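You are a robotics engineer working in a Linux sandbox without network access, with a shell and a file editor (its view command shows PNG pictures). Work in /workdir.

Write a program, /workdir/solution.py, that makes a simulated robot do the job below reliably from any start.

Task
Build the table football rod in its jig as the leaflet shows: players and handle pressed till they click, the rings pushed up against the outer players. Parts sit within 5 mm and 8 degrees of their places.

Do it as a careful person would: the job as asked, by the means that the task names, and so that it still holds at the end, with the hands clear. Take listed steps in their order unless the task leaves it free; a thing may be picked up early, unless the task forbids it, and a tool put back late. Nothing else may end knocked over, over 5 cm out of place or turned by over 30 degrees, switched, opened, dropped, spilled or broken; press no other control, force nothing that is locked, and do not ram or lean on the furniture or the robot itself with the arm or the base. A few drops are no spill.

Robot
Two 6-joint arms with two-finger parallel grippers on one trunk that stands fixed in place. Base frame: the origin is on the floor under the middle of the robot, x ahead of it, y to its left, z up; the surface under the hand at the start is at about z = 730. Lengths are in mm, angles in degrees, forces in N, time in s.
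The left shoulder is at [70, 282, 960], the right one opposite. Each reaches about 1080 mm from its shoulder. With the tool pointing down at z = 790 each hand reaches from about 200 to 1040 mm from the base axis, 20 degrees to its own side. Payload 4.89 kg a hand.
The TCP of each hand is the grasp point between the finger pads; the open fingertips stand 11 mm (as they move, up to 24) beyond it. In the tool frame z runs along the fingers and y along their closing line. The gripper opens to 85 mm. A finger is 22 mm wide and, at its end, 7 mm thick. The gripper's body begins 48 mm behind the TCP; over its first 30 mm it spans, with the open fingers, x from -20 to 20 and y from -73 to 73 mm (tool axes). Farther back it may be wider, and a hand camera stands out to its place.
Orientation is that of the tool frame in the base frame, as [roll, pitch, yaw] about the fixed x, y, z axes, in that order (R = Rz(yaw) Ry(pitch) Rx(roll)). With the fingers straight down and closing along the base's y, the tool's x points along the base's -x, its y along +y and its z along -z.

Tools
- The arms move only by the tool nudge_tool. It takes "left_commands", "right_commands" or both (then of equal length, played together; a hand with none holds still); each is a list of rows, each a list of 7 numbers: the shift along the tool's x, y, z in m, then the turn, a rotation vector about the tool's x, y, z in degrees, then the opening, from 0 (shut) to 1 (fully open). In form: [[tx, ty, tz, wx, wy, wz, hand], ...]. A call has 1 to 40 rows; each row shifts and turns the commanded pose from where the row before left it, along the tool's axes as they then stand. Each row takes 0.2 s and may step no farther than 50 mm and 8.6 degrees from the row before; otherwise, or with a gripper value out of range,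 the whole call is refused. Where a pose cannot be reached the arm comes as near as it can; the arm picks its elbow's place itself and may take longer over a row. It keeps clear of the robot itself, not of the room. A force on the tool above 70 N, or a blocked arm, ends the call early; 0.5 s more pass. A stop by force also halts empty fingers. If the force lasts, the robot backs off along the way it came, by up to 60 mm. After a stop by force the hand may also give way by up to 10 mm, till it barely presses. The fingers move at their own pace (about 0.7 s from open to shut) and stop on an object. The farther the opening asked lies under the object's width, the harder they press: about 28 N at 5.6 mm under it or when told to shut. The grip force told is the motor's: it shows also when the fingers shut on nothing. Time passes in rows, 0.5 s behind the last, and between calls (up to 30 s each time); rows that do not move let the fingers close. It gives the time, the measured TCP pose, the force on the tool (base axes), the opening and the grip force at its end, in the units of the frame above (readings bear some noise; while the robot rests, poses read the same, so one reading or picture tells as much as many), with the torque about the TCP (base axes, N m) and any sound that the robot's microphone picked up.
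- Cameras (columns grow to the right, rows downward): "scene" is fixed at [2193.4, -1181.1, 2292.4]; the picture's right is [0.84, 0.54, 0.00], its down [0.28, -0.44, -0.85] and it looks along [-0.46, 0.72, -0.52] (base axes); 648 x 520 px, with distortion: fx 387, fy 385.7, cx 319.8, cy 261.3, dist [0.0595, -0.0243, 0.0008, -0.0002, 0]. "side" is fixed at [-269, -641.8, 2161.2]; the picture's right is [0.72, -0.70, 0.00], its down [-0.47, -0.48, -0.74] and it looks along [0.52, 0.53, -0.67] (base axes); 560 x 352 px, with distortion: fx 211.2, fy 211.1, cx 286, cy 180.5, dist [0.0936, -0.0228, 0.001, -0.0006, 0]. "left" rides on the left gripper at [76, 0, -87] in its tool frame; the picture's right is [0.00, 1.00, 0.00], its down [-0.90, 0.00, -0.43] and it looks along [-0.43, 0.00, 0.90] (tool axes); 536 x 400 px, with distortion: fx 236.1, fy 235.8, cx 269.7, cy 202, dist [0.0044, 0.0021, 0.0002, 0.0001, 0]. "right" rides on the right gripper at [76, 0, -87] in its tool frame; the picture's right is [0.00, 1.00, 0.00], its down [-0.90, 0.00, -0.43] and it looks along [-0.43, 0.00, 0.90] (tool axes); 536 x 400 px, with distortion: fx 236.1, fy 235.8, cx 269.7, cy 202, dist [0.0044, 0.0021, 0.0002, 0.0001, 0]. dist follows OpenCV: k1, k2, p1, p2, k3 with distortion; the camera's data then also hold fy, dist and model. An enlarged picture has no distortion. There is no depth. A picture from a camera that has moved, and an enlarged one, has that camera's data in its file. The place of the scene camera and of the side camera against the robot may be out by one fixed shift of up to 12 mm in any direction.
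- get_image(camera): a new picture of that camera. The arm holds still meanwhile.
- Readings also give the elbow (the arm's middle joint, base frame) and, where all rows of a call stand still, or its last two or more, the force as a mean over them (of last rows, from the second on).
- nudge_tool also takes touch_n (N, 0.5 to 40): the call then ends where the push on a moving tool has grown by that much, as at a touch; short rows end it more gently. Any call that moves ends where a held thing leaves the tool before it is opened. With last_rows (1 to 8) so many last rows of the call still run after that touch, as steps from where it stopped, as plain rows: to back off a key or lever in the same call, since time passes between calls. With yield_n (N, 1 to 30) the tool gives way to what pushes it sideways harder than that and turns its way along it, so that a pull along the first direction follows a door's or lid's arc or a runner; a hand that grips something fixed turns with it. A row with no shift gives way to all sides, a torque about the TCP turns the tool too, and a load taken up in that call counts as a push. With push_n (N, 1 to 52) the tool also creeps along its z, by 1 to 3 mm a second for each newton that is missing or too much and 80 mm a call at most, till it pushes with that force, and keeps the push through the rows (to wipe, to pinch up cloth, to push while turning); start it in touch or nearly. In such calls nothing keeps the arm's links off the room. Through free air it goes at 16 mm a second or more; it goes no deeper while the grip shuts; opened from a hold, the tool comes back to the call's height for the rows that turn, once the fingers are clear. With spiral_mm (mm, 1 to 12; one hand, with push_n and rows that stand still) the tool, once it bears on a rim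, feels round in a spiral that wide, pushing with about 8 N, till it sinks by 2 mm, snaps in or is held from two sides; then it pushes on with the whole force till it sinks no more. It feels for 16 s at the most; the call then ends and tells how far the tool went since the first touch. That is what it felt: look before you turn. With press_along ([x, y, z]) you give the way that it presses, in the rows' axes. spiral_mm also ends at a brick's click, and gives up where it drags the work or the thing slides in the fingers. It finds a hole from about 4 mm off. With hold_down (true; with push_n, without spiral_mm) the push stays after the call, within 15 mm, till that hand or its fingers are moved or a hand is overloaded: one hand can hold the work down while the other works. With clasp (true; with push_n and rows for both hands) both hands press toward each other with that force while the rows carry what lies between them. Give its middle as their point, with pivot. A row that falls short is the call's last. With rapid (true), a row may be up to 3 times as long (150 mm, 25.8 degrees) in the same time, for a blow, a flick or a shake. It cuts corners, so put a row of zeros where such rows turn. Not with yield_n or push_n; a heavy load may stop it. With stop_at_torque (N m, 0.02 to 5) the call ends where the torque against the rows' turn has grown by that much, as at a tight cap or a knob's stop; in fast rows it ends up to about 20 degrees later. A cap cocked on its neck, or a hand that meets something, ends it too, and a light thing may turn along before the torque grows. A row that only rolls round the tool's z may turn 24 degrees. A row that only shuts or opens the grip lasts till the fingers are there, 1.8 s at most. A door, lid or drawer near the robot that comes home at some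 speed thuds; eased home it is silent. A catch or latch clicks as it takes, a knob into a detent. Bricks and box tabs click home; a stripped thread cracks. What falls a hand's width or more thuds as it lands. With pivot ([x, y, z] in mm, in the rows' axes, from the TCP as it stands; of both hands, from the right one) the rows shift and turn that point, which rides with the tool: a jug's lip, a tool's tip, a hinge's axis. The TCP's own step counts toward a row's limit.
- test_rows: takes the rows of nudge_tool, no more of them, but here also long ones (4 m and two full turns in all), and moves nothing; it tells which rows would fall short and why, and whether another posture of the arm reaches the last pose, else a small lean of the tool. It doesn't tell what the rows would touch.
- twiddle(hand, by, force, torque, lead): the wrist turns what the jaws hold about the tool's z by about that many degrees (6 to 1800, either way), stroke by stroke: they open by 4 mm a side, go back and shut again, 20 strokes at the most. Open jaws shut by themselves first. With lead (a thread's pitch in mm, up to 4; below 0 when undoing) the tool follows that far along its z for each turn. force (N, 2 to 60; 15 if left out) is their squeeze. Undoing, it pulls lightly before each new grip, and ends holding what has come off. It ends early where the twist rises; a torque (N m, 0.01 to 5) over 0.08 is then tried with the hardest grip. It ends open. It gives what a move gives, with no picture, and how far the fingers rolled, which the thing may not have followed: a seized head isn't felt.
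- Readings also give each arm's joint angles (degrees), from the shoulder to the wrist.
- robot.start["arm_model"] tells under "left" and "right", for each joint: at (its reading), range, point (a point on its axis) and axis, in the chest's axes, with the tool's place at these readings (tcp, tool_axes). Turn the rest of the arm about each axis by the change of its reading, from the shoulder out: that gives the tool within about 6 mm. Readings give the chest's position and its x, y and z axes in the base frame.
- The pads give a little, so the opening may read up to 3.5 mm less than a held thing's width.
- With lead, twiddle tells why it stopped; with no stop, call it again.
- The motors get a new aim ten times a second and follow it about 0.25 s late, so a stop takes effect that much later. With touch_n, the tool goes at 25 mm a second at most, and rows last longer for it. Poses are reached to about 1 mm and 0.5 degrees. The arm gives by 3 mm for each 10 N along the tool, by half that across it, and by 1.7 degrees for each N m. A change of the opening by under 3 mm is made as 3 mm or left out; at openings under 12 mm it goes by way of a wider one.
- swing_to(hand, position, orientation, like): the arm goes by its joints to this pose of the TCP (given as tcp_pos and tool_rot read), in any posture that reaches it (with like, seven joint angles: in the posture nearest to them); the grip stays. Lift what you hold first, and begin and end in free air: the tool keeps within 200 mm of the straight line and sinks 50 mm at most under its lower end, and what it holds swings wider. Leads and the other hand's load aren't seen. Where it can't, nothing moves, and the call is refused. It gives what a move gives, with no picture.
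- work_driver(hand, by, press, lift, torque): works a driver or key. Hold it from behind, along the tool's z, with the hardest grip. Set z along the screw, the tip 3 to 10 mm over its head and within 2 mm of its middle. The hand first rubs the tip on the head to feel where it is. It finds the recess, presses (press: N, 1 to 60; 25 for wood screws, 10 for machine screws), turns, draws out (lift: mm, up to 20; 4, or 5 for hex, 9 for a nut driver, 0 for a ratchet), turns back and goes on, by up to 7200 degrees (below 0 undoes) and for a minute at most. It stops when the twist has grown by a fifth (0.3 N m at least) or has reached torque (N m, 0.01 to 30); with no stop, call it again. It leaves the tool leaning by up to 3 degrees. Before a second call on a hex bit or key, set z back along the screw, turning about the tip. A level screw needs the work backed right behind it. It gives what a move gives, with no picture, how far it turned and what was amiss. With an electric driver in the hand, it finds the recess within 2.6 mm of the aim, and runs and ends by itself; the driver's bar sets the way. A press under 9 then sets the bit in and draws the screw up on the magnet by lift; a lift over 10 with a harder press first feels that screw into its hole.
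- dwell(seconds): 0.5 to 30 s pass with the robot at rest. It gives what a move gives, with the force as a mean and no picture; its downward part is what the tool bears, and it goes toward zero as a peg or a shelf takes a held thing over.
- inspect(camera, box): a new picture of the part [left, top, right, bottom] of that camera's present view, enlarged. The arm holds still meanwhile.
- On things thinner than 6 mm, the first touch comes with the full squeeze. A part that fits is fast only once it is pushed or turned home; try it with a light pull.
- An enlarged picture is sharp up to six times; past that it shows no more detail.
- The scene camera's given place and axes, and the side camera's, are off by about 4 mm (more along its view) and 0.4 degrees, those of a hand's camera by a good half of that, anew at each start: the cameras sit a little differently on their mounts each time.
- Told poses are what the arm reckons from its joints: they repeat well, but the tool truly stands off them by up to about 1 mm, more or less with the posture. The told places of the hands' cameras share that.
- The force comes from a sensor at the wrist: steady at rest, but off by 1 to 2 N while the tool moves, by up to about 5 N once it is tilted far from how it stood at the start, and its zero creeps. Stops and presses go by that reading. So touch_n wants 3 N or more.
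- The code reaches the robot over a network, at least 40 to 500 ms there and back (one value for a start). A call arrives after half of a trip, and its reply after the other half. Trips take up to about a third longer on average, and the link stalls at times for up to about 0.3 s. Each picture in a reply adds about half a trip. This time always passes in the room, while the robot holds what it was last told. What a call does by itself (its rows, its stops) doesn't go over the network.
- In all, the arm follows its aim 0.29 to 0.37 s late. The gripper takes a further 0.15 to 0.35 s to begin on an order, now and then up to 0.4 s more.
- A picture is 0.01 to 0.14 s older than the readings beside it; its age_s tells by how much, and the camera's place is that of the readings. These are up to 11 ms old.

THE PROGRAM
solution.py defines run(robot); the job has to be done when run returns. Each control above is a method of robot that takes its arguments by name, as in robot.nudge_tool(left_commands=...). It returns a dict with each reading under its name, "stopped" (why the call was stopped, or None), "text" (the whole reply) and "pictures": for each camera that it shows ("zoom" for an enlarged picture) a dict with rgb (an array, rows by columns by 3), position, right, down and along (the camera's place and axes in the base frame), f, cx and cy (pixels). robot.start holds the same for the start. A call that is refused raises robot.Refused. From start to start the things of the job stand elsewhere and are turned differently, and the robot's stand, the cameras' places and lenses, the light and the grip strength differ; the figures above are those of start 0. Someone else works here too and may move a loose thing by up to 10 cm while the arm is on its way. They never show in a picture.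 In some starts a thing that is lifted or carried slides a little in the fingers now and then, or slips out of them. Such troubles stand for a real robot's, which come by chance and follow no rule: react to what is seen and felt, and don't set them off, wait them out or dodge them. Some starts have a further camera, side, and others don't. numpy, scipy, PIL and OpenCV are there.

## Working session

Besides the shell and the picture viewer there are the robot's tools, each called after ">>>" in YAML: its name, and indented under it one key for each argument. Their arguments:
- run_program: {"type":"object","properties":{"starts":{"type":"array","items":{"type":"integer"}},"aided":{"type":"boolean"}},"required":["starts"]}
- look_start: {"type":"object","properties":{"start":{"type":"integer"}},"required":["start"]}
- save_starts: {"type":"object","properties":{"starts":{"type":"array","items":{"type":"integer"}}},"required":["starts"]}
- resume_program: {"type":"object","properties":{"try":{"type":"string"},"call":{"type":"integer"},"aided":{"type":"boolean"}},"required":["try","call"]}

Start 0 reads:
clock: 0.0
left_tcp_pos: [595.2, 323.4, 1027.3]
left_tool_rot: [-180.0, 0.0, 180.0]
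left_wrist_force: [0.0, 0.0, 0.0]
left_moment: [0.0, 0.0, 0.0]
left_grip_width: 85.1
left_grasp_force: 0.1
left_joint angles: [-4.0, 7.0, 0.0, 99.7, 106.6, 90.0, -4.1]
left_elbow: [112.0, 417.2, 1382.0]
right_tcp_pos: [678.2, -275.8, 1046.6]
right_tool_rot: [180.0, 0.0, 180.0]
right_wrist_force: [0.0, 0.0, 0.0]
right_moment: [0.0, 0.0, 0.0]
right_grip_width: 85.1
right_grasp_force: 0.0
right_joint angles: [1.0, 18.6, 0.0, 82.2, 100.8, 90.0, 1.0]
right_elbow: [196.0, -411.0, 1363.2]
chest position: [-0.1, -0.0, 960.1]
chest axes: [[1.0, -0.0004, 0.0], [0.0004, 1.0, 0.0], [0.0, 0.0, 1.0]]
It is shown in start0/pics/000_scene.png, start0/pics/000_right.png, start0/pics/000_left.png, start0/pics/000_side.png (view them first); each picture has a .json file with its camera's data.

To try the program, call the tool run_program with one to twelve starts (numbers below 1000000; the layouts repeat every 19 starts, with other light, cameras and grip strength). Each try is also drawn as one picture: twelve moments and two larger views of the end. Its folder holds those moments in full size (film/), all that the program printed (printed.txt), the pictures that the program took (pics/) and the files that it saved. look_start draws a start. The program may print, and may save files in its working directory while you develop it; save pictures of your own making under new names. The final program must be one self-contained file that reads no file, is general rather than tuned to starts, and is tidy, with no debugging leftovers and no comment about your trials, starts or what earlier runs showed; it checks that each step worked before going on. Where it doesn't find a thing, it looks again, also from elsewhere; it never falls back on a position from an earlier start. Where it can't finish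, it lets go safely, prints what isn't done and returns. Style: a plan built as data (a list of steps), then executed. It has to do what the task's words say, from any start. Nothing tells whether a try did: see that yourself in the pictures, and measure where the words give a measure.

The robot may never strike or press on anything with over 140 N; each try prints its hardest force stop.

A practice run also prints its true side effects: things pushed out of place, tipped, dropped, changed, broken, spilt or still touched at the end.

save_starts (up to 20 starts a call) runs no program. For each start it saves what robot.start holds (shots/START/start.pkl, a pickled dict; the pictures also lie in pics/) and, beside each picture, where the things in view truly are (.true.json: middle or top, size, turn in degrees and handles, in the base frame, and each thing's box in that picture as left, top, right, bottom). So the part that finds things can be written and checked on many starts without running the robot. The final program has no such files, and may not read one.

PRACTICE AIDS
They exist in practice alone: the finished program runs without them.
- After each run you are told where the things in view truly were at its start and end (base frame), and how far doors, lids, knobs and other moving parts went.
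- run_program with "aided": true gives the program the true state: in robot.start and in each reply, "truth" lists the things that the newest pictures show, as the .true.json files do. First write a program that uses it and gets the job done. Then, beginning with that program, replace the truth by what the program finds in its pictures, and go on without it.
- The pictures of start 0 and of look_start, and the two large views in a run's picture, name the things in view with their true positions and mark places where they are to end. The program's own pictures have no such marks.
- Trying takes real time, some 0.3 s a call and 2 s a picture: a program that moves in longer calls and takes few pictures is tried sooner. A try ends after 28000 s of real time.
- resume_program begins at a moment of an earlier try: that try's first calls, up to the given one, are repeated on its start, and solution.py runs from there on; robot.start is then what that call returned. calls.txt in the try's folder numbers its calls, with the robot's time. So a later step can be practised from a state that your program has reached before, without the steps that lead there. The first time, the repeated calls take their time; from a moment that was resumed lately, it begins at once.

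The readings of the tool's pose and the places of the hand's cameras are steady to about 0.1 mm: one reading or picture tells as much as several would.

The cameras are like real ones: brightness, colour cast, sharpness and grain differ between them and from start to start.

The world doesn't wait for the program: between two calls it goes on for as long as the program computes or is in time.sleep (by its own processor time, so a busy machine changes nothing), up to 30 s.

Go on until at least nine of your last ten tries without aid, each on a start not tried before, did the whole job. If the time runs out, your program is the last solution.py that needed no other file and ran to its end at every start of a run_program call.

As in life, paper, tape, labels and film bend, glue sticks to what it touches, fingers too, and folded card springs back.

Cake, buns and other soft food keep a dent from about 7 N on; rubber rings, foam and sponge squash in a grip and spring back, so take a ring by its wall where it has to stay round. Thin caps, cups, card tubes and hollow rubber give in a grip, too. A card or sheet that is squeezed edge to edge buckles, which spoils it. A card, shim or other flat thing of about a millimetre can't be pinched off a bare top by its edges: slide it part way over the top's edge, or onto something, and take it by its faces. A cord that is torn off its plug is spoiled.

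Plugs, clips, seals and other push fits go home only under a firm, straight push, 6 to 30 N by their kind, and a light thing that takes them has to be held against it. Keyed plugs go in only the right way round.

```bash
cd /workdir; ls -laR . | head -50; for f in start0/pics/*.json; do echo $f; cat $f; echo; done; nproc; free -g; python3 -V
```

```text
.:
total 16
drwxr-xr-x  4 agent agent 4096 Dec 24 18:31 .
drwxr-xr-x 22 root  root  4096 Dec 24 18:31 ..
drwxr-xr-x  2 agent agent 4096 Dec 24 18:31 pics
drwxr-xr-x  3 agent agent 4096 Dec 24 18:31 start0

./pics:
total 8
drwxr-xr-x 2 agent agent 4096 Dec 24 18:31 .
drwxr-xr-x 4 agent agent 4096 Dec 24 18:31 ..

./start0:
total 12
drwxr-xr-x 3 agent agent 4096 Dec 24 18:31 .
drwxr-xr-x 4 agent agent 4096 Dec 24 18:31 ..
drwxr-xr-x 2 agent agent 4096 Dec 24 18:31 pics

./start0/pics:
total 1568
drwxr-xr-x 2 agent agent   4096 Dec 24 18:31 .
drwxr-xr-x 3 agent agent   4096 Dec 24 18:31 ..
-rw-r--r-- 1 agent agent    268 Jan  1  1970 000_left.json
-rw-r--r-- 1 agent agent 315678 Jan  1  1970 000_left.png
-rw-r--r-- 1 agent agent    270 Jan  1  1970 000_right.json
-rw-r--r-- 1 agent agent 329773 Jan  1  1970 000_right.png
-rw-r--r-- 1 agent agent    274 Jan  1  1970 000_scene.json
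-rw-r--r-- 1 agent agent 581578 Jan  1  1970 000_scene.png
-rw-r--r-- 1 agent agent    276 Jan  1  1970 000_side.json
-rw-r--r-- 1 agent agent 346862 Jan  1  1970 000_side.png
start0/pics/000_left.json
{"position": [519.8, 322.6, 1114.6], "right": [0.0, 1.0, -0.0009], "down": [0.9028, 0.0004, 0.4301], "along": [0.4301, -0.0008, -0.9028], "f": 236.1, "cx": 269.7, "cy": 202.0, "fy": 235.8, "dist": [0.0044, 0.0021, 0.0002, 0.0001, 0], "model": "radial", "age_s": 0.049}
start0/pics/000_right.json
{"position": [602.6, -276.0, 1133.5], "right": [0.0004, 1.0, -0.0007], "down": [0.9029, -0.0, 0.4299], "along": [0.4299, -0.0008, -0.9029], "f": 236.1, "cx": 269.7, "cy": 202.0, "fy": 235.8, "dist": [0.0044, 0.0021, 0.0002, 0.0001, 0], "model": "radial", "age_s": 0.034}
start0/pics/000_scene.json
{"position": [2193.4, -1181.1, 2292.4], "right": [0.8433, 0.5374, 0.0], "down": [0.2796, -0.4387, -0.854], "along": [-0.459, 0.7202, -0.5202], "f": 387.0, "cx": 319.8, "cy": 261.3, "fy": 385.7, "dist": [0.0595, -0.0243, 0.0008, -0.0002, 0], "model": "radial", "age_s": 0.02}
start0/pics/000_side.json
{"position": [-269.0, -641.8, 2161.2], "right": [0.7176, -0.6965, 0.0], "down": [-0.4656, -0.4798, -0.7437], "along": [0.5179, 0.5337, -0.6686], "f": 211.2, "cx": 286.0, "cy": 180.5, "fy": 211.1, "dist": [0.0936, -0.0228, 0.001, -0.0006, 0], "model": "radial", "age_s": 0.025}
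2
               total        used        free      shared  buff/cache   available
Mem:               3           0           3           0           0           3
Swap:              0           0           0
Python 3.13.15
```

View /workdir/start0/pics/000_scene.png

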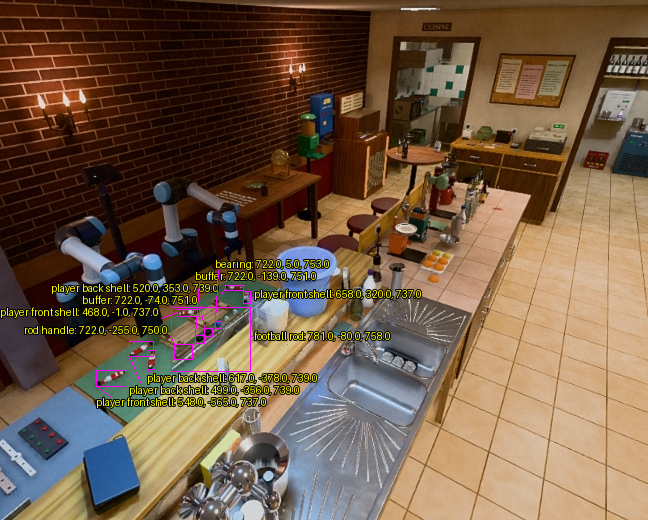

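View /workdir/start0/pics/000_right.png

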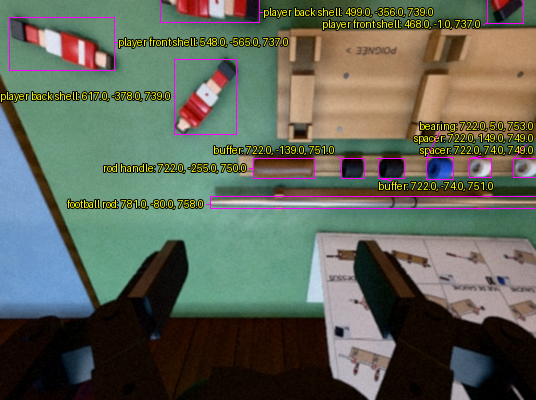

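View /workdir/start0/pics/000_left.png

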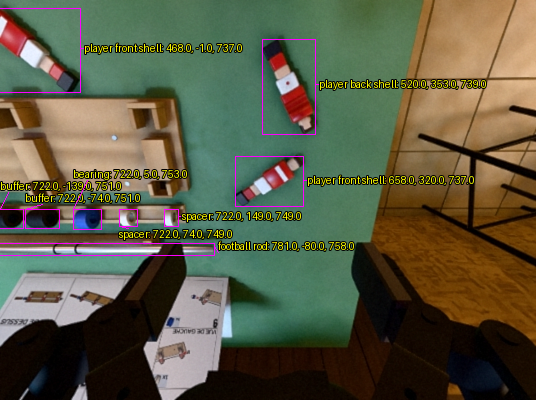

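View /workdir/start0/pics/000_side.png

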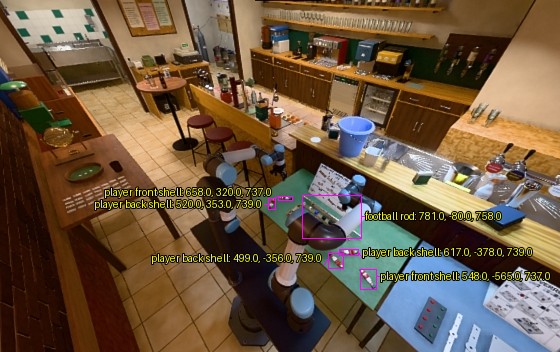

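>>> save_starts:
  starts: [0,1,2,3,4,5,6,7,8,9,10,11,12,13,14,15,16,17,18]

```text
shots/0: start.pkl, pics/000_scene.true.json, pics/000_right.true.json, pics/000_left.true.json, pics/000_side.true.json
shots/1: start.pkl, pics/000_scene.true.json, pics/000_right.true.json, pics/000_left.true.json, pics/000_side.true.json
shots/2: start.pkl, pics/000_scene.true.json, pics/000_right.true.json, pics/000_left.true.json, pics/000_side.true.json
shots/3: start.pkl, pics/000_scene.true.json, pics/000_right.true.json, pics/000_left.true.json, pics/000_side.true.json
shots/4: start.pkl, pics/000_scene.true.json, pics/000_right.true.json, pics/000_left.true.json, pics/000_side.true.json
shots/5: start.pkl, pics/000_scene.true.json, pics/000_right.true.json, pics/000_left.true.json, pics/000_side.true.json
shots/6: start.pkl, pics/000_scene.true.json, pics/000_right.true.json, pics/000_left.true.json, pics/000_side.true.json
shots/7: start.pkl, pics/000_scene.true.json, pics/000_right.true.json, pics/000_left.true.json, pics/000_side.true.json
shots/8: start.pkl, pics/000_scene.true.json, pics/000_right.true.json, pics/000_left.true.json, pics/000_side.true.json
shots/9: start.pkl, pics/000_scene.true.json, pics/000_right.true.json, pics/000_left.true.json, pics/000_side.true.json
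shots/10: start.pkl, pics/000_scene.true.json, pics/000_right.true.json, pics/000_left.true.json, pics/000_side.true.json
shots/11: start.pkl, pics/000_scene.true.json, pics/000_right.true.json, pics/000_left.true.json, pics/000_side.true.json
shots/12: start.pkl, pics/000_scene.true.json, pics/000_right.true.json, pics/000_left.true.json, pics/000_side.true.json
shots/13: start.pkl, pics/000_scene.true.json, pics/000_right.true.json, pics/000_left.true.json, pics/000_side.true.json
shots/14: start.pkl, pics/000_scene.true.json, pics/000_right.true.json, pics/000_left.true.json, pics/000_side.true.json
shots/15: start.pkl, pics/000_scene.true.json, pics/000_right.true.json, pics/000_left.true.json, pics/000_side.true.json
shots/16: start.pkl, pics/000_scene.true.json, pics/000_right.true.json, pics/000_left.true.json, pics/000_side.true.json
shots/17: start.pkl, pics/000_scene.true.json, pics/000_right.true.json, pics/000_left.true.json, pics/000_side.true.json
shots/18: start.pkl, pics/000_scene.true.json, pics/000_right.true.json, pics/000_left.true.json, pics/000_side.true.json
```

>>> look_start:
  start: 1

```text
clock: 0.0
left_tcp_pos: [579.3, 368.8, 1073.1]
left_tool_rot: [180.0, 0.0, 180.0]
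left_wrist_force: [0.0, 0.0, 0.0]
left_moment: [0.0, 0.0, 0.0]
left_grip_width: 85.2
left_grasp_force: 0.0
left_joint angles: [-9.3, 2.5, 0.0, 97.7, 100.2, 90.0, -9.3]
left_elbow: [80.0, 415.9, 1385.1]
right_tcp_pos: [539.3, -153.8, 1060.4]
right_tool_rot: [-180.0, 0.0, 179.9]
right_wrist_force: [0.0, 0.0, 0.0]
right_moment: [0.0, 0.0, 0.0]
right_grip_width: 85.2
right_grasp_force: 0.1
right_joint angles: [14.9, 6.5, 0.0, 95.3, 101.8, 90.0, 15.0]
right_elbow: [104.0, -401.1, 1381.9]
chest position: [0.0, 0.1, 959.9]
chest axes: [[1.0, -0.0004, 0.0], [0.0004, 1.0, 0.0], [0.0, 0.0, 1.0]]
head pan, tilt: [-6.5, 57.9]
pictures: runs/002_start1/pics/000_scene.png, runs/002_start1/pics/000_right.png, runs/002_start1/pics/000_left.png, runs/002_start1/pics/000_side.png
```

```bash
cd /workdir; ls shots/0 shots/0/pics; cat shots/0/pics/000_right.true.json; echo; cat shots/0/pics/000_left.true.json; echo; python3 -c "
import pickle
d=pickle.load(open('shots/0/start.pkl','rb'))
for k,v in d.items():
    if k=='pictures':
        for c,p in v.items(): print(c,{a:(b if a!='rgb' else b.shape) for a,b in p.items()})
    else: print(k,':',v)
"
```

```text
shots/0:
pics
start.pkl

shots/0/pics:
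000_left.json
000_left.png
000_left.true.json
000_right.json
000_right.png
000_right.true.json
000_scene.json
000_scene.png
000_scene.true.json
000_side.json
000_side.png
000_side.true.json
{"time_s": 0.0, "things": [{"name": "player back shell", "centre": [520.0, 353.0, 739.0], "size": [34.0, 128.0, 18.0], "yaw": -62.0, "tilt": 0, "foot_top_z": [730.0, 748.0]}, {"name": "player back shell", "centre": [617.0, -378.0, 739.0], "size": [34.0, 128.0, 18.0], "yaw": -135.0, "tilt": 0, "foot_top_z": [730.0, 748.0], "box": [174, 59, 236, 134]}, {"name": "player back shell", "centre": [499.0, -356.0, 739.0], "size": [34.0, 128.0, 18.0], "yaw": 172.0, "tilt": 0, "foot_top_z": [730.0, 748.0], "box": [160, -1, 259, 22]}, {"name": "football rod", "centre": [781.0, -80.0, 758.0], "size": [21.0, 21.0, 600.0], "yaw": 0.0, "tilt": 90, "foot_top_z": [747.0, 769.0], "box": [210, 196, 546, 208]}, {"name": "spacer", "centre": [722.0, 74.0, 749.0], "size": [30.0, 30.0, 12.0], "yaw": 0.0, "tilt": 90, "foot_top_z": [733.0, 764.0], "box": [469, 158, 491, 177]}, {"name": "buffer", "centre": [722.0, -74.0, 751.0], "size": [34.0, 34.0, 28.0], "yaw": 91.0, "tilt": 90, "foot_top_z": [734.0, 768.0], "box": [378, 158, 404, 178]}, {"name": "spacer", "centre": [722.0, 149.0, 749.0], "size": [30.0, 30.0, 12.0], "yaw": 0.0, "tilt": 90, "foot_top_z": [733.0, 764.0], "box": [513, 158, 539, 177]}, {"name": "buffer", "centre": [722.0, -139.0, 751.0], "size": [34.0, 34.0, 28.0], "yaw": -90.0, "tilt": 90, "foot_top_z": [734.0, 768.0], "box": [341, 158, 364, 178]}, {"name": "bearing", "centre": [722.0, 5.0, 753.0], "size": [36.0, 36.0, 20.0], "yaw": 180.0, "tilt": 90, "foot_top_z": [735.0, 771.0], "box": [426, 157, 453, 179]}, {"name": "player front shell", "centre": [658.0, 320.0, 737.0], "size": [34.0, 128.0, 14.0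], "yaw": 35.0, "tilt": 0, "foot_top_z": [730.0, 744.0]}, {"name": "player front shell", "centre": [468.0, -1.0, 737.0], "size": [34.0, 128.0, 14.0], "yaw": 134.0, "tilt": 0, "foot_top_z": [730.0, 744.0], "box": [487, -3, 523, 23]}, {"name": "player front shell", "centre": [548.0, -565.0, 737.0], "size": [34.0, 128.0, 14.0], "yaw": -18.0, "tilt": 0, "foot_top_z": [730.0, 744.0], "box": [9, 17, 114, 70]}, {"name": "rod handle", "centre": [722.0, -255.0, 750.0], "size": [32.0, 32.0, 100.0], "yaw": -2.0, "tilt": 90, "foot_top_z": [734.0, 766.0], "box": [253, 158, 314, 178]}]}
{"time_s": 0.0, "things": [{"name": "player back shell", "centre": [520.0, 353.0, 739.0], "size": [34.0, 128.0, 18.0], "yaw": -62.0, "tilt": 0, "foot_top_z": [730.0, 748.0], "box": [262, 39, 315, 134]}, {"name": "player back shell", "centre": [617.0, -378.0, 739.0], "size": [34.0, 128.0, 18.0], "yaw": -135.0, "tilt": 0, "foot_top_z": [730.0, 748.0]}, {"name": "player back shell", "centre": [499.0, -356.0, 739.0], "size": [34.0, 128.0, 18.0], "yaw": 172.0, "tilt": 0, "foot_top_z": [730.0, 748.0]}, {"name": "football rod", "centre": [781.0, -80.0, 758.0], "size": [21.0, 21.0, 600.0], "yaw": 0.0, "tilt": 90, "foot_top_z": [747.0, 769.0], "box": [-7, 243, 214, 255]}, {"name": "spacer", "centre": [722.0, 74.0, 749.0], "size": [30.0, 30.0, 12.0], "yaw": 0.0, "tilt": 90, "foot_top_z": [733.0, 764.0], "box": [119, 209, 137, 226]}, {"name": "buffer", "centre": [722.0, -74.0, 751.0], "size": [34.0, 34.0, 28.0], "yaw": 91.0, "tilt": 90, "foot_top_z": [734.0, 768.0], "box": [25, 209, 59, 228]}, {"name": "spacer", "centre": [722.0, 149.0, 749.0], "size": [30.0, 30.0, 12.0], "yaw": 0.0, "tilt": 90, "foot_top_z": [733.0, 764.0], "box": [164, 209, 178, 226]}, {"name": "buffer", "centre": [722.0, -139.0, 751.0], "size":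 [34.0, 34.0, 28.0], "yaw": -90.0, "tilt": 90, "foot_top_z": [734.0, 768.0], "box": [-7, 209, 23, 228]}, {"name": "bearing", "centre": [722.0, 5.0, 753.0], "size": [36.0, 36.0, 20.0], "yaw": 180.0, "tilt": 90, "foot_top_z": [735.0, 771.0], "box": [73, 209, 101, 229]}, {"name": "player front shell", "centre": [658.0, 320.0, 737.0], "size": [34.0, 128.0, 14.0], "yaw": 35.0, "tilt": 0, "foot_top_z": [730.0, 744.0], "box": [235, 156, 303, 206]}, {"name": "player front shell", "centre": [468.0, -1.0, 737.0], "size": [34.0, 128.0, 14.0], "yaw": 134.0, "tilt": 0, "foot_top_z": [730.0, 744.0], "box": [-9, 8, 80, 92]}, {"name": "player front shell", "centre": [548.0, -565.0, 737.0], "size": [34.0, 128.0, 14.0], "yaw": -18.0, "tilt": 0, "foot_top_z": [730.0, 744.0]}, {"name": "rod handle", "centre": [722.0, -255.0, 750.0], "size": [32.0, 32.0, 100.0], "yaw": -2.0, "tilt": 90, "foot_top_z": [734.0, 766.0]}]}
stopped : None
text : clock: 0.0
left_tcp_pos: [595.2, 323.4, 1027.3]
left_tool_rot: [-180.0, 0.0, 180.0]
left_wrist_force: [0.0, 0.0, 0.0]
left_moment: [0.0, 0.0, 0.0]
left_grip_width: 85.1
left_grasp_force: 0.1
left_joint angles: [-4.0, 7.0, 0.0, 99.7, 106.6, 90.0, -4.1]
left_elbow: [112.0, 417.2, 1382.0]
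right_tcp_pos: [678.2, -275.8, 1046.6]
right_tool_rot: [180.0, 0.0, 180.0]
right_wrist_force: [0.0, 0.0, 0.0]
right_moment: [0.0, 0.0, 0.0]
right_grip_width: 85.1
right_grasp_force: 0.0
right_joint angles: [1.0, 18.6, 0.0, 82.2, 100.8, 90.0, 1.0]
right_elbow: [196.0, -411.0, 1363.2]
chest position: [-0.1, -0.0, 960.1]
chest axes: [[1.0, -0.0004, 0.0], [0.0004, 1.0, 0.0], [0.0, 0.0, 1.0]]
clock : 0.0
left_tcp_pos : [595.2, 323.4, 1027.3]
left_tool_rot : [-180.0, 0.0, 180.0]
left_wrist_force : [0.0, 0.0, 0.0]
left_moment : [0.0, 0.0, 0.0]
left_grip_width : 85.1
left_grasp_force : 0.1
left_joint angles : [-4.0, 7.0, 0.0, 99.7, 106.6, 90.0, -4.1]
left_elbow : [112.0, 417.2, 1382.0]
right_tcp_pos : [678.2, -275.8, 1046.6]
right_tool_rot : [180.0, 0.0, 180.0]
right_wrist_force : [0.0, 0.0, 0.0]
right_moment : [0.0, 0.0, 0.0]
right_grip_width : 85.1
right_grasp_force : 0.0
right_joint angles : [1.0, 18.6, 0.0, 82.2, 100.8, 90.0, 1.0]
right_elbow : [196.0, -411.0, 1363.2]
chest position : [-0.1, -0.0, 960.1]
chest axes : [[1.0, -0.0004, 0.0], [0.0004, 1.0, 0.0], [0.0, 0.0, 1.0]]
scene {'position': array([ 2193.4, -1181.1,  2292.4]), 'right': array([0.8433, 0.5374, 0.    ]), 'down': array([ 0.2796, -0.4387, -0.854 ]), 'along': array([-0.459 ,  0.7202, -0.5202]), 'f': 387.0, 'cx': 319.8, 'cy': 261.3, 'fy': 385.7, 'dist': array([ 0.0595, -0.0243,  0.0008, -0.0002,  0.    ]), 'model': 'radial', 'age_s': 0.02, 'rgb': (520, 648, 3)}
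right {'position': array([ 602.6, -276. , 1133.5]), 'right': array([ 4.e-04,  1.e+00, -7.e-04]), 'down': array([ 0.9029, -0.    ,  0.4299]), 'along': array([ 4.299e-01, -8.000e-04, -9.029e-01]), 'f': 236.1, 'cx': 269.7, 'cy': 202.0, 'fy': 235.8, 'dist': array([0.0044, 0.0021, 0.0002, 0.0001, 0.    ]), 'model': 'radial', 'age_s': 0.034, 'rgb': (400, 536, 3)}
left {'position': array([ 519.8,  322.6, 1114.6]), 'right': array([ 0.e+00,  1.e+00, -9.e-04]), 'down': array([9.028e-01, 4.000e-04, 4.301e-01]), 'along': array([ 4.301e-01, -8.000e-04, -9.028e-01]), 'f': 236.1, 'cx': 269.7, 'cy': 202.0, 'fy': 235.8, 'dist': array([0.0044, 0.0021, 0.0002, 0.0001, 0.    ]), 'model': 'radial', 'age_s': 0.049, 'rgb': (400, 536, 3)}
side {'position': array([-269. , -641.8, 2161.2]), 'right': array([ 0.7176, -0.6965,  0.    ]), 'down': array([-0.4656, -0.4798, -0.7437]), 'along': array([ 0.5179,  0.5337, -0.6686]), 'f': 211.2, 'cx': 286.0, 'cy': 180.5, 'fy': 211.1, 'dist': array([ 0.0936, -0.0228,  0.001 , -0.0006,  0.    ]), 'model': 'radial', 'age_s': 0.025, 'rgb': (352, 560, 3)}
arm_model : {'left': {'at': [-4.04, 6.96, 0.0, 99.69, 106.63, 90.01, -4.05], 'range': [[-170.0, 170.0], [-95.0, 112.0], [0.0, 0.0], [2.0, 164.0], [-66.0, 273.0], [-170.0, 170.0], [-175.0, 175.0]], 'point': [[60.0, 420.0, 0.0], [69.7, 282.3, 0.0], [69.7, 282.3, 0.0], [111.9, 416.6, 421.9], [486.5, 443.1, 309.5], [495.5, 316.5, 309.5], [595.2, 323.5, 209.5]], 'axis': [[0.0, 0.0, -1.0], [-0.0705, 0.9975, 0.0], [0.0, 0.0, 0.0], [-0.0705, 0.9975, 0.0], [0.0705, -0.9975, 0.0], [0.9975, 0.0705, -0.0004], [0.0004, -0.0002, 1.0]], 'slides': [False, False, False, False, False, False, False], 'tcp': [595.1, 323.5, 67.4], 'tool_axes': [[-1.0, 0.0002, 0.0004], [0.0002, 1.0, 0.0002], [-0.0004, 0.0002, -1.0]]}, 'right': {'at':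 [0.96, 18.65, 0.0, 82.21, 100.82, 89.99, 0.99], 'range': [[-170.0, 170.0], [-95.0, 112.0], [0.0, 0.0], [2.0, 164.0], [-66.0, 273.0], [-170.0, 170.0], [-175.0, 175.0]], 'point': [[60.0, -420.0, 0.0], [57.7, -282.0, 0.0], [57.7, -282.0, 0.0], [195.8, -410.7, 402.7], [580.7, -404.3, 328.8], [578.6, -277.3, 328.8], [678.5, -275.6, 228.7]], 'axis': [[0.0, 0.0, 1.0], [-0.0168, 0.9999, 0.0], [0.0, 0.0, 0.0], [-0.0168, 0.9999, 0.0], [0.0168, -0.9999, 0.0], [-0.9999, -0.0168, 0.0008], [-0.0008, 0.0001, -1.0]], 'slides': [False, False, False, False, False, False, False], 'tcp': [678.4, -275.6, 86.7], 'tool_axes': [[-1.0, 0.0004, 0.0008], [0.0004, 1.0, 0.0001], [-0.0008, 0.0001, -1.0]]}}
```

```bash
cd /workdir; mkdir -p v; python3 -c "
from PIL import Image
for g in range(0,19,6):
    W=Image.new('RGB',(536*4,400*3))
    for k,i in enumerate(range(g,min(g+6,19))):
        for j,c in enumerate(['left','right']):
            im=Image.open(f'shots/{i}/pics/000_{c}.png').rotate(180)
            W.paste(im,((k%2*2+j)*536,k//2*400))
    W.save(f'v/m{g}.png')
"
```

```text
(no output)
```

View /workdir/v/m0.png

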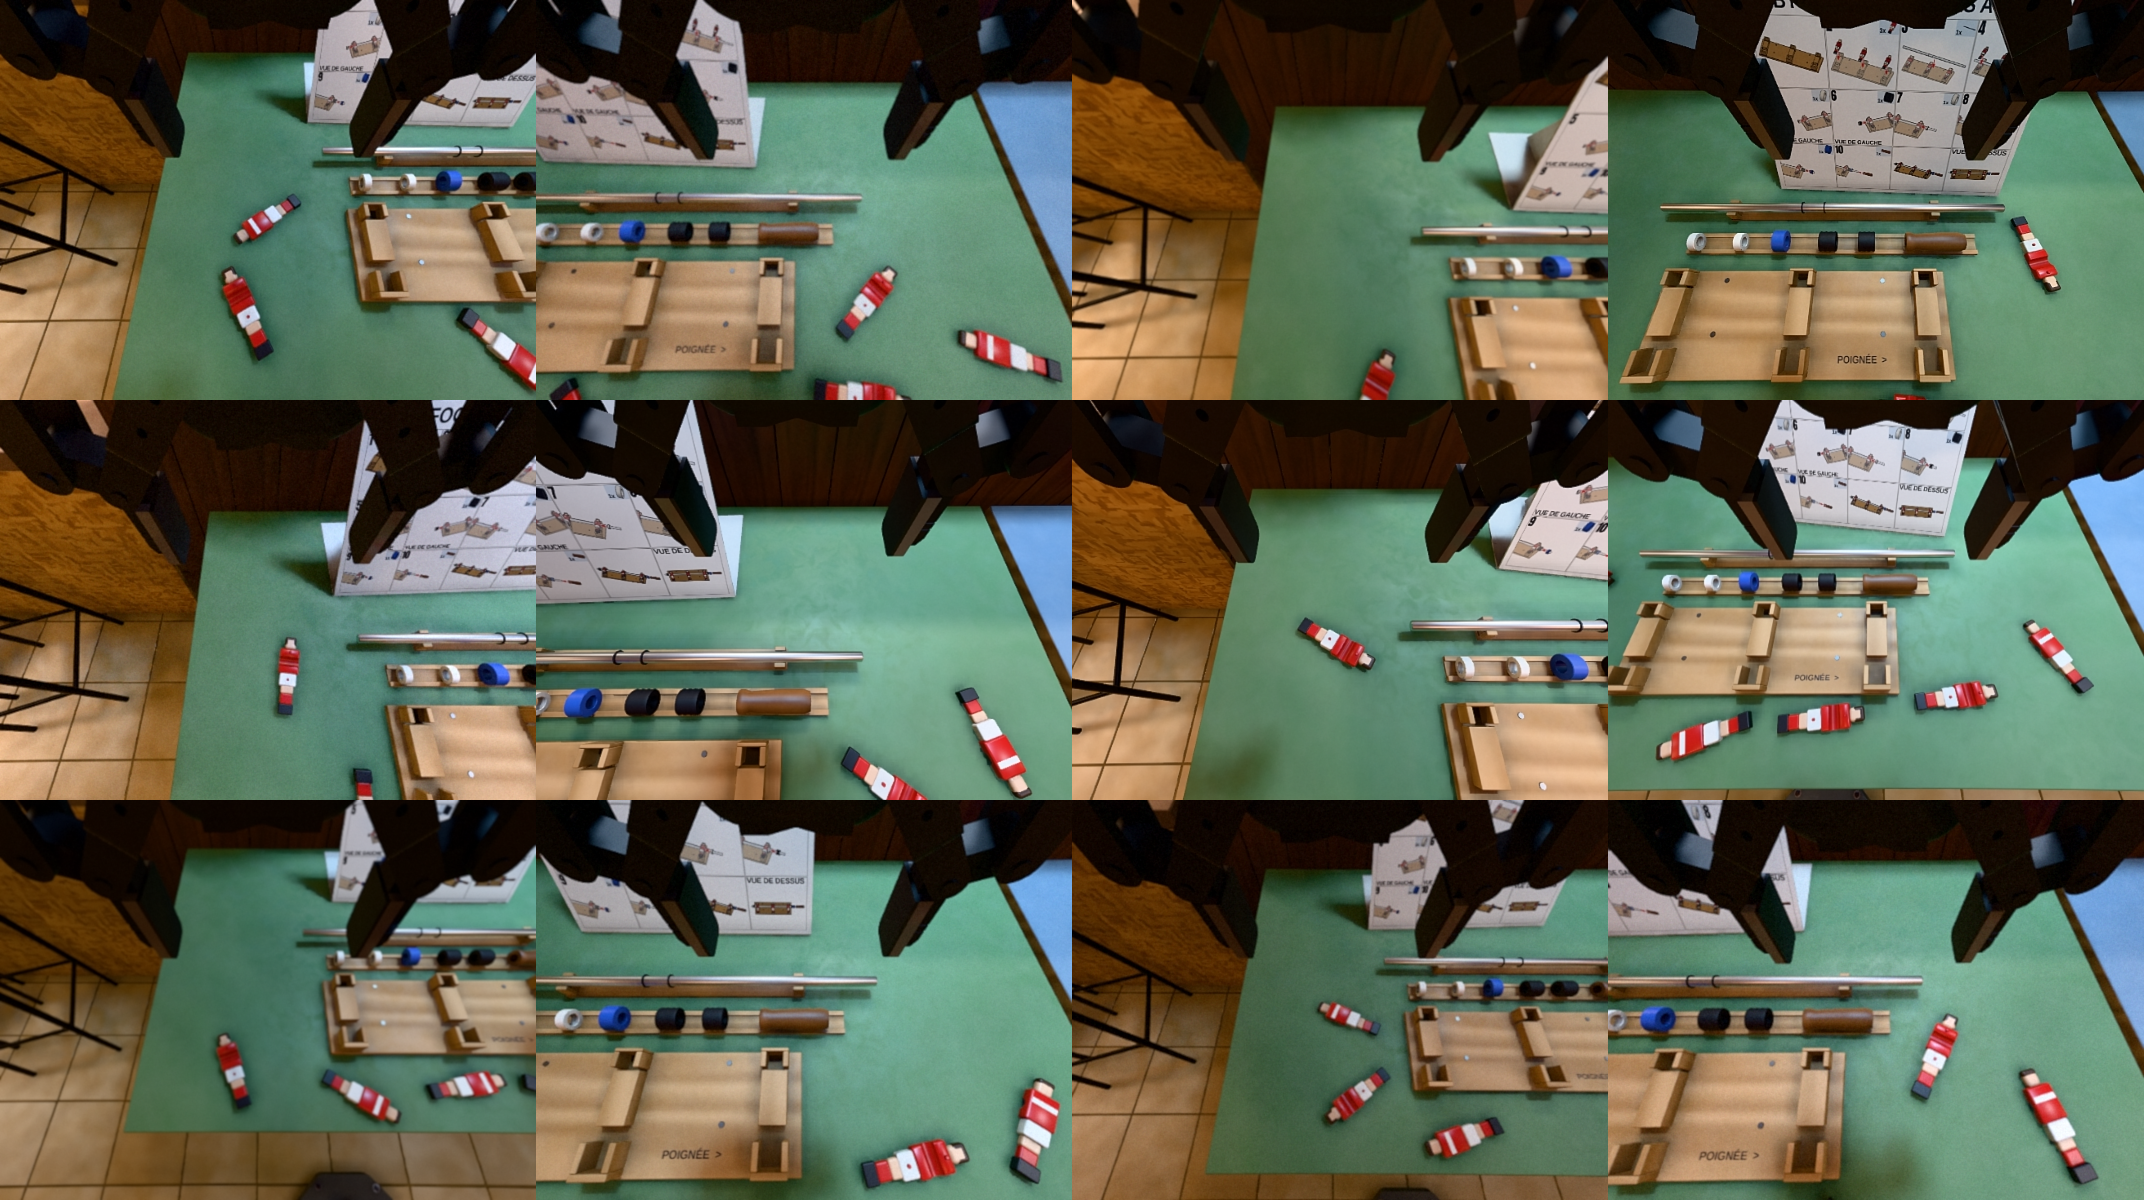

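```bash
cd /workdir; python3 -c "
import json,pickle
for i in range(19):
    t=json.load(open(f'shots/{i}/pics/000_right.true.json'))['things']
    d=pickle.load(open(f'shots/{i}/start.pkl','rb'))
    print(i, list(d['pictures'].keys()), d['left_tcp_pos'], d['right_tcp_pos'], d['chest position'], [round(d['pictures'][c]['f']) for c in ['left','right']], d['pictures']['left']['rgb'].shape)
    print('   ', ' '.join(f\"{x['name'].replace('player ','').replace(' shell','')[:7]}({x['centre'][0]:.0f},{x['centre'][1]:.0f},{x['centre'][2]:.0f};{x['yaw']:.0f})\" for x in t))
"; cat shots/0/pics/000_scene.true.json | head -c 600
```

```text
0 ['scene', 'right', 'left', 'side'] [595.2, 323.4, 1027.3] [678.2, -275.8, 1046.6] [-0.1, -0.0, 960.1] [236, 236] (400, 536, 3)
    back(520,353,739;-62) back(617,-378,739;-135) back(499,-356,739;172) footbal(781,-80,758;0) spacer(722,74,749;0) buffer(722,-74,751;91) spacer(722,149,749;0) buffer(722,-139,751;-90) bearing(722,5,753;180) front(658,320,737;35) front(468,-1,737;134) front(548,-565,737;-18) rod han(722,-255,750;-2)
1 ['scene', 'right', 'left', 'side'] [579.3, 368.8, 1073.1] [539.3, -153.8, 1060.4] [0.0, 0.1, 959.9] [236, 236] (400, 536, 3)
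    back(395,318,739;-118) back(344,-220,739;-4) back(558,-427,739;103) footbal(631,-80,758;0) spacer(572,74,749;0) buffer(572,-74,751;91) spacer(572,149,749;0) buffer(572,-139,751;-90) bearing(572,5,753;180) front(325,133,737;11) front(307,-75,737;-1) front(323,-465,737;11) rod han(572,-255,750;-2) leaflet(770,-185,863;-92)
2 ['scene', 'right', 'left', 'side'] [645.0, 427.8, 1073.2] [687.6, -241.5, 1023.2] [0.2, 0.2, 959.9] [236, 236] (400, 536, 3)
    back(625,392,739;-97) back(368,-32,739;-180) back(522,-351,739;146) footbal(681,-30,758;0) spacer(622,124,749;0) buffer(622,-24,751;91) spacer(622,199,749;0) buffer(622,-89,751;-90) bearing(622,55,753;180) front(383,187,737;148) front(425,291,737;88) front(576,-498,737;107) rod han(622,-205,750;-2) leaflet(879,87,863;-88)
3 ['scene', 'right', 'left', 'side'] [689.7, 377.4, 1011.7] [531.0, -179.5, 1049.8] [-0.0, 0.0, 959.9] [236, 236] (400, 536, 3)
    back(709,383,739;150) back(477,-302,739;-173) back(446,-98,739;-174) footbal(731,-30,758;0) spacer(672,124,749;0) buffer(672,-24,751;91) spacer(672,199,749;0) buffer(672,-89,751;-90) bearing(672,55,753;180) front(425,69,737;19) front(444,337,737;147) front(543,-477,737;-62) rod han(672,-205,750;-2) leaflet(916,-131,863;-97)
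4 ['scene', 'right', 'left', 'side'] [516.5, 298.7, 1063.9] [679.0, -264.4, 988.5] [0.1, -0.1, 960.0] [236, 236] (400, 536, 3)
    back(506,353,739;-69) back(465,-185,739;160) back(544,-400,739;-169) footbal(781,-80,758;0) spacer(722,74,749;0) buffer(722,-74,751;91) spacer(722,149,749;0) buffer(722,-139,751;-90) bearing(722,5,753;180) front(462,145,737;150) front(478,-32,737;-171) front(584,-560,737;-125) rod han(722,-255,750;-2) leaflet(992,-74,863;-91)
5 ['scene', 'right', 'left', 'side'] [578.0, 267.5, 1081.9] [677.7, -355.8, 983.4] [0.1, -0.1, 959.9] [236, 236] (400, 536, 3)
    back(522,232,739;36) back(465,-347,739;140) back(674,-445,739;-119) footbal(781,-130,758;0) spacer(721,24,749;0) buffer(722,-124,751;91) spacer(721,99,749;0) buffer(722,-189,751;-90) bearing(722,-45,753;-180) front(663,246,737;-24) front(461,66,737;16) front(590,-582,737;-75) rod han(722,-305,750;-2)
6 ['scene', 'right', 'left', 'side'] [649.7, 306.8, 1087.0] [659.5, -267.1, 986.3] [-0.1, -0.0, 960.0] [236, 236] (400, 536, 3)
    back(302,150,739;177) back(415,-384,739;107) back(273,-308,739;-136) footbal(581,-130,758;0) spacer(521,24,749;0) buffer(522,-124,751;91) spacer(522,99,749;0) buffer(522,-189,751;-90) bearing(522,-45,753;180) front(407,254,737;-60) front(478,166,737;-98) front(299,-511,737;-131) rod han(522,-305,750;-2) leaflet(784,-111,863;-93) paper c(1025,425,1051;180) nail ba(1055,-265,1175;172)
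7 ['scene', 'right', 'left', 'side'] [596.2, 532.3, 1048.9] [552.6, -93.9, 1074.1] [-0.1, -0.1, 960.0] [236, 236] (400, 536, 3)
    back(435,389,739;-49) back(328,-178,739;-159) back(392,-468,739;38) footbal(631,-30,758;0) spacer(572,124,749;0) buffer(572,-24,751;91) spacer(572,199,749;0) buffer(572,-89,751;-90) bearing(572,55,753;180) front(560,398,737;31) front(342,113,737;2) front(435,-306,737;103) rod han(572,-205,750;-2) leaflet(804,67,863;-80)
8 ['scene', 'right', 'left', 'side'] [712.2, 273.8, 1012.0] [524.5, -197.5, 1045.2] [-0.0, 0.0, 960.0] [236, 236] (400, 536, 3)
    back(483,183,739;-98) back(397,-210,739;136) back(537,-585,739;-70) footbal(731,-130,758;0) spacer(671,24,749;0) buffer(672,-124,751;91) spacer(672,99,749;0) buffer(672,-189,751;-90) bearing(672,-45,753;180) front(572,289,737;39) front(426,62,737;-1) front(495,-439,737;130) rod han(672,-305,750;-2) leaflet(909,-130,863;-82)
9 ['scene', 'right', 'left', 'side'] [530.6, 407.7, 1089.1] [537.8, -157.0, 1076.5] [-0.1, -0.0, 960.1] [236, 236] (400, 536, 3)
    back(500,288,739;82) back(331,-233,739;35) back(356,-410,739;11) footbal(631,-30,758;0) spacer(572,124,749;0) buffer(572,-24,751;91) spacer(572,199,749;0) buffer(572,-89,751;-90) bearing(572,55,753;180) front(408,400,737;55) front(329,200,737;157) front(473,-349,737;67) rod han(572,-205,750;-2) leaflet(808,-73,863;-92)
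10 ['scene', 'right', 'left', 'side'] [660.2, 312.2, 1056.8] [605.4, -248.1, 980.4] [-0.0, 0.1, 959.9] [236, 236] (400, 536, 3)
    back(697,239,739;169) back(612,-439,739;-32) back(482,-343,739;155) footbal(781,-130,758;0) spacer(721,24,749;0) buffer(722,-124,751;91) spacer(721,99,749;0) buffer(722,-189,751;-90) bearing(722,-45,753;-180) front(527,222,737;119) front(484,-101,737;-12) front(560,-638,737;80) rod han(722,-305,750;-2) leaflet(959,-43,863;-90)
11 ['scene', 'right', 'left', 'side'] [495.1, 262.5, 1046.4] [548.1, -116.3, 1081.9] [0.0, 0.0, 960.1] [236, 236] (400, 536, 3)
    back(457,410,739;-100) back(366,-103,739;-17) back(456,-476,739;46) footbal(681,-30,758;0) spacer(622,124,749;0) buffer(622,-24,751;91) spacer(622,199,749;0) buffer(622,-89,751;-90) bearing(622,55,753;180) front(368,227,737;-161) front(356,52,737;-8) front(453,-323,737;-121) rod han(622,-205,750;-2) leaflet(826,-106,863;-93)
12 ['scene', 'right', 'left', 'side'] [695.2, 309.8, 1038.2] [537.6, -158.9, 1004.1] [-0.1, 0.1, 959.9] [236, 236] (400, 536, 3)
    back(468,264,739;-123) back(434,-75,739;-169) back(538,-362,739;45) footbal(731,-80,758;0) spacer(672,74,749;0) buffer(672,-74,751;91) spacer(672,149,749;0) buffer(672,-139,751;-90) bearing(672,5,753;180) front(660,278,737;84) front(422,67,737;-125) front(514,-508,737;-110) rod han(672,-255,750;-2) leaflet(896,-113,863;-84)
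13 ['scene', 'right', 'left', 'side'] [591.8, 326.6, 1025.2] [546.1, -239.6, 1069.7] [-0.0, -0.1, 960.0] [236, 236] (400, 536, 3)
    back(380,190,739;-150) back(384,-168,739;9) back(562,-483,739;4) footbal(681,-80,758;0) spacer(622,74,749;0) buffer(622,-74,751;91) spacer(622,149,749;0) buffer(622,-139,751;-90) bearing(622,5,753;180) front(543,311,737;44) front(379,7,737;23) front(479,-355,737;63) rod han(622,-255,750;-2) leaflet(857,-44,863;-82)
14 ['scene', 'right', 'left', 'side'] [556.3, 254.5, 1074.2] [547.0, -125.2, 981.7] [0.0, -0.0, 960.2] [236, 236] (400, 536, 3)
    back(362,248,739;-167) back(369,-277,739;-15) back(559,-460,739;-154) footbal(681,-80,758;0) spacer(622,74,749;0) buffer(622,-74,751;91) spacer(622,149,749;0) buffer(622,-139,751;-90) bearing(622,5,753;180) front(565,279,737;115) front(388,-41,737;7) front(399,-434,737;-24) rod han(622,-255,750;-2) leaflet(838,29,863;-82)
15 ['scene', 'right', 'left', 'side'] [558.3, 224.2, 1060.4] [635.0, -238.0, 1010.4] [0.1, -0.2, 960.2] [236, 236] (400, 536, 3)
    back(358,329,739;-154) back(335,-250,739;9) back(350,-395,739;-93) footbal(631,-130,758;0) spacer(571,24,749;0) buffer(572,-124,751;91) spacer(572,99,749;0) buffer(572,-189,751;-90) bearing(572,-45,753;180) front(321,-40,737;-46) front(370,177,737;81) front(532,-451,737;-89) rod han(572,-305,750;-2) leaflet(799,-142,863;-87)
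16 ['scene', 'right', 'left', 'side'] [660.0, 436.3, 1044.9] [674.3, -205.1, 1033.4] [-0.0, 0.0, 960.1] [236, 236] (400, 536, 3)
    back(439,405,739;-140) back(383,-166,739;33) back(420,-322,739;63) footbal(681,-30,758;0) spacer(622,124,749;0) buffer(622,-24,751;91) spacer(622,199,749;0) buffer(622,-89,751;-90) bearing(622,55,753;180) front(441,298,737;91) front(371,84,737;52) front(483,-515,737;-37) rod han(622,-205,750;-2) leaflet(814,-95,863;-92)
17 ['scene', 'right', 'left', 'side'] [678.3, 413.6, 1065.2] [511.8, -228.5, 1073.5] [-0.2, 0.0, 960.0] [236, 236] (400, 536, 3)
    back(543,272,739;-101) back(542,-304,739;79) back(622,-455,739;-13) footbal(781,-80,758;0) spacer(722,74,749;0) buffer(722,-74,751;91) spacer(722,149,749;0) buffer(722,-139,751;-90) bearing(722,5,753;180) front(714,279,737;-17) front(476,152,737;164) front(514,-465,737;49) rod han(722,-255,750;-2)
18 ['scene', 'right', 'left', 'side'] [653.3, 448.4, 1064.3] [621.8, -179.1, 982.9] [0.0, -0.1, 960.0] [236, 236] (400, 536, 3)
    back(370,328,739;141) back(348,-118,739;53) back(538,-396,739;177) footbal(681,-30,758;0) spacer(622,124,749;0) buffer(622,-24,751;91) spacer(622,199,749;0) buffer(622,-89,751;-90) bearing(622,55,753;180) front(513,325,737;60) front(365,105,737;-4) front(318,-324,737;-13) rod han(622,-205,750;-2) leaflet(869,-17,863;-90)
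{"time_s": 0.0, "things": [{"name": "player back shell", "centre": [520.0, 353.0, 739.0], "size": [34.0, 128.0, 18.0], "yaw": -62.0, "tilt": 0, "foot_top_z": [730.0, 748.0], "box": [225, 285, 243, 290]}, {"name": "player back shell", "centre": [617.0, -378.0, 739.0], "size": [34.0, 128.0, 18.0], "yaw": -135.0, "tilt": 0, "foot_top_z": [730.0, 748.0], "box": [147, 350, 155, 369]}, {"name": "player back shell", "centre": [499.0, -356.0, 739.0], "size": [34.0, 128.0, 18.0], "yaw": 172.0, "tilt": 0, "foot_top_z": [730.0, 748.0], "box": [129, 341, 153, 356]}, {"name": "football rod", "centre": [781
```

```bash
cd /workdir; cat > lib0.py <<'EOF'
import numpy as np, json, pickle
from scipy.spatial.transform import Rotation as Rot
def RM(rpy): return Rot.from_euler('xyz', rpy, degrees=True).as_matrix()
DOWN=RM([180,0,180])
def rot(ax,deg): return Rot.from_rotvec(np.radians(deg)*np.array({'x':[1,0,0],'y':[0,1,0],'z':[0,0,1]}[ax],float)).as_matrix()
class B:
    def __init__(s,robot):
        s.r=robot; s.last=robot.start; s.g={'left':1.0,'right':1.0}; s.n=0
    def pose(s,h): return np.array(s.last[h+'_tcp_pos'],float), RM(s.last[h+'_tool_rot'])
    def rows(s,h,p,R=None,g=None,step=40,astep=7,frm=None):
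        p0,R0=frm or s.pose(h)
        if R is None: R=R0
        if g is not None: s.g[h]=g
        p=np.array(p,float)
        rv=Rot.from_matrix(R0.T@R).as_rotvec()
        n=int(max(1,np.ceil(np.linalg.norm(p-p0)/step),np.ceil(np.degrees(np.linalg.norm(rv))/astep)))
        out=[]
        for i in range(n):
            Ri=R0@Rot.from_rotvec(rv*i/n).as_matrix()
            out.append([*(Ri.T@(p-p0)/n/1000),*np.degrees(rv/n),s.g[h]])
        return [[float(v) for v in r] for r in out]
    def nudge(s,h,rows,**k):
        for i in range(0,len(rows),40):
            s.last=s.r.nudge_tool(**{h+'_commands':rows[i:i+40]},**k)
        return s.last
    def go(s,h,p,R=None,g=None,step=40,astep=7,**k):
        s.nudge(h,s.rows(h,p,R,g,step,astep),**k)
        s.show(h,p)
        return s.last
    def show(s,h,p=None):
        l=s.last
        print(h,'t',l['clock'],'want',None if p is None else np.round(p,1),'at',l[h+'_tcp_pos'],l[h+'_tool_rot'],'F',l[h+'_wrist_force'],'w',l[h+'_grip_width'],l[h+'_grasp_force'],'stop',l['stopped'])
    def zoom(s,h,pt,half):
        im=s.r.get_image(camera=h)['pictures'][h]
        d=np.array(pt)-im['position']; z=d@im['along']
        u=im['cx']+im['f']*(d@im['right'])/z; v=im['cy']+im['f']*(d@im['down'])/z
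        return s.r.inspect(camera=h,box=[int(max(0,u-half)),int(max(0,v-half*.75)),int(min(536,u+half)),int(min(400,v+half*.75))])
EOF
cat lib0.py > solution.py; cat >> solution.py <<'EOF'
def run(robot):
    b=B(robot)
    print(robot.start['truth'] if 'truth' in robot.start else None)
    # start 1: leaflet (770,-185,863)
    r=b.go('right',[560,-185,1060],rot('y',-10)@DOWN)
    print(r['text']); print(r.keys(), r['pictures'].keys())
    r=b.go('right',[590,-185,1050],rot('y',-45)@DOWN)
    r=robot.get_image(camera='right')
    print(r['text']); print(r.keys(), r['pictures'].keys())
    for box in ([100,0,440,255],[130,0,280,112],[260,0,410,112],[130,70,280,182],[260,70,410,182],[130,140,280,252],[260,140,410,252]):
        r=robot.inspect(camera='right',box=box)
        print({k:(v if k!='rgb' else v.shape) for k,v in r['pictures']['zoom'].items()})
    print(r['text'])
EOF
```

```text
(no output)
```

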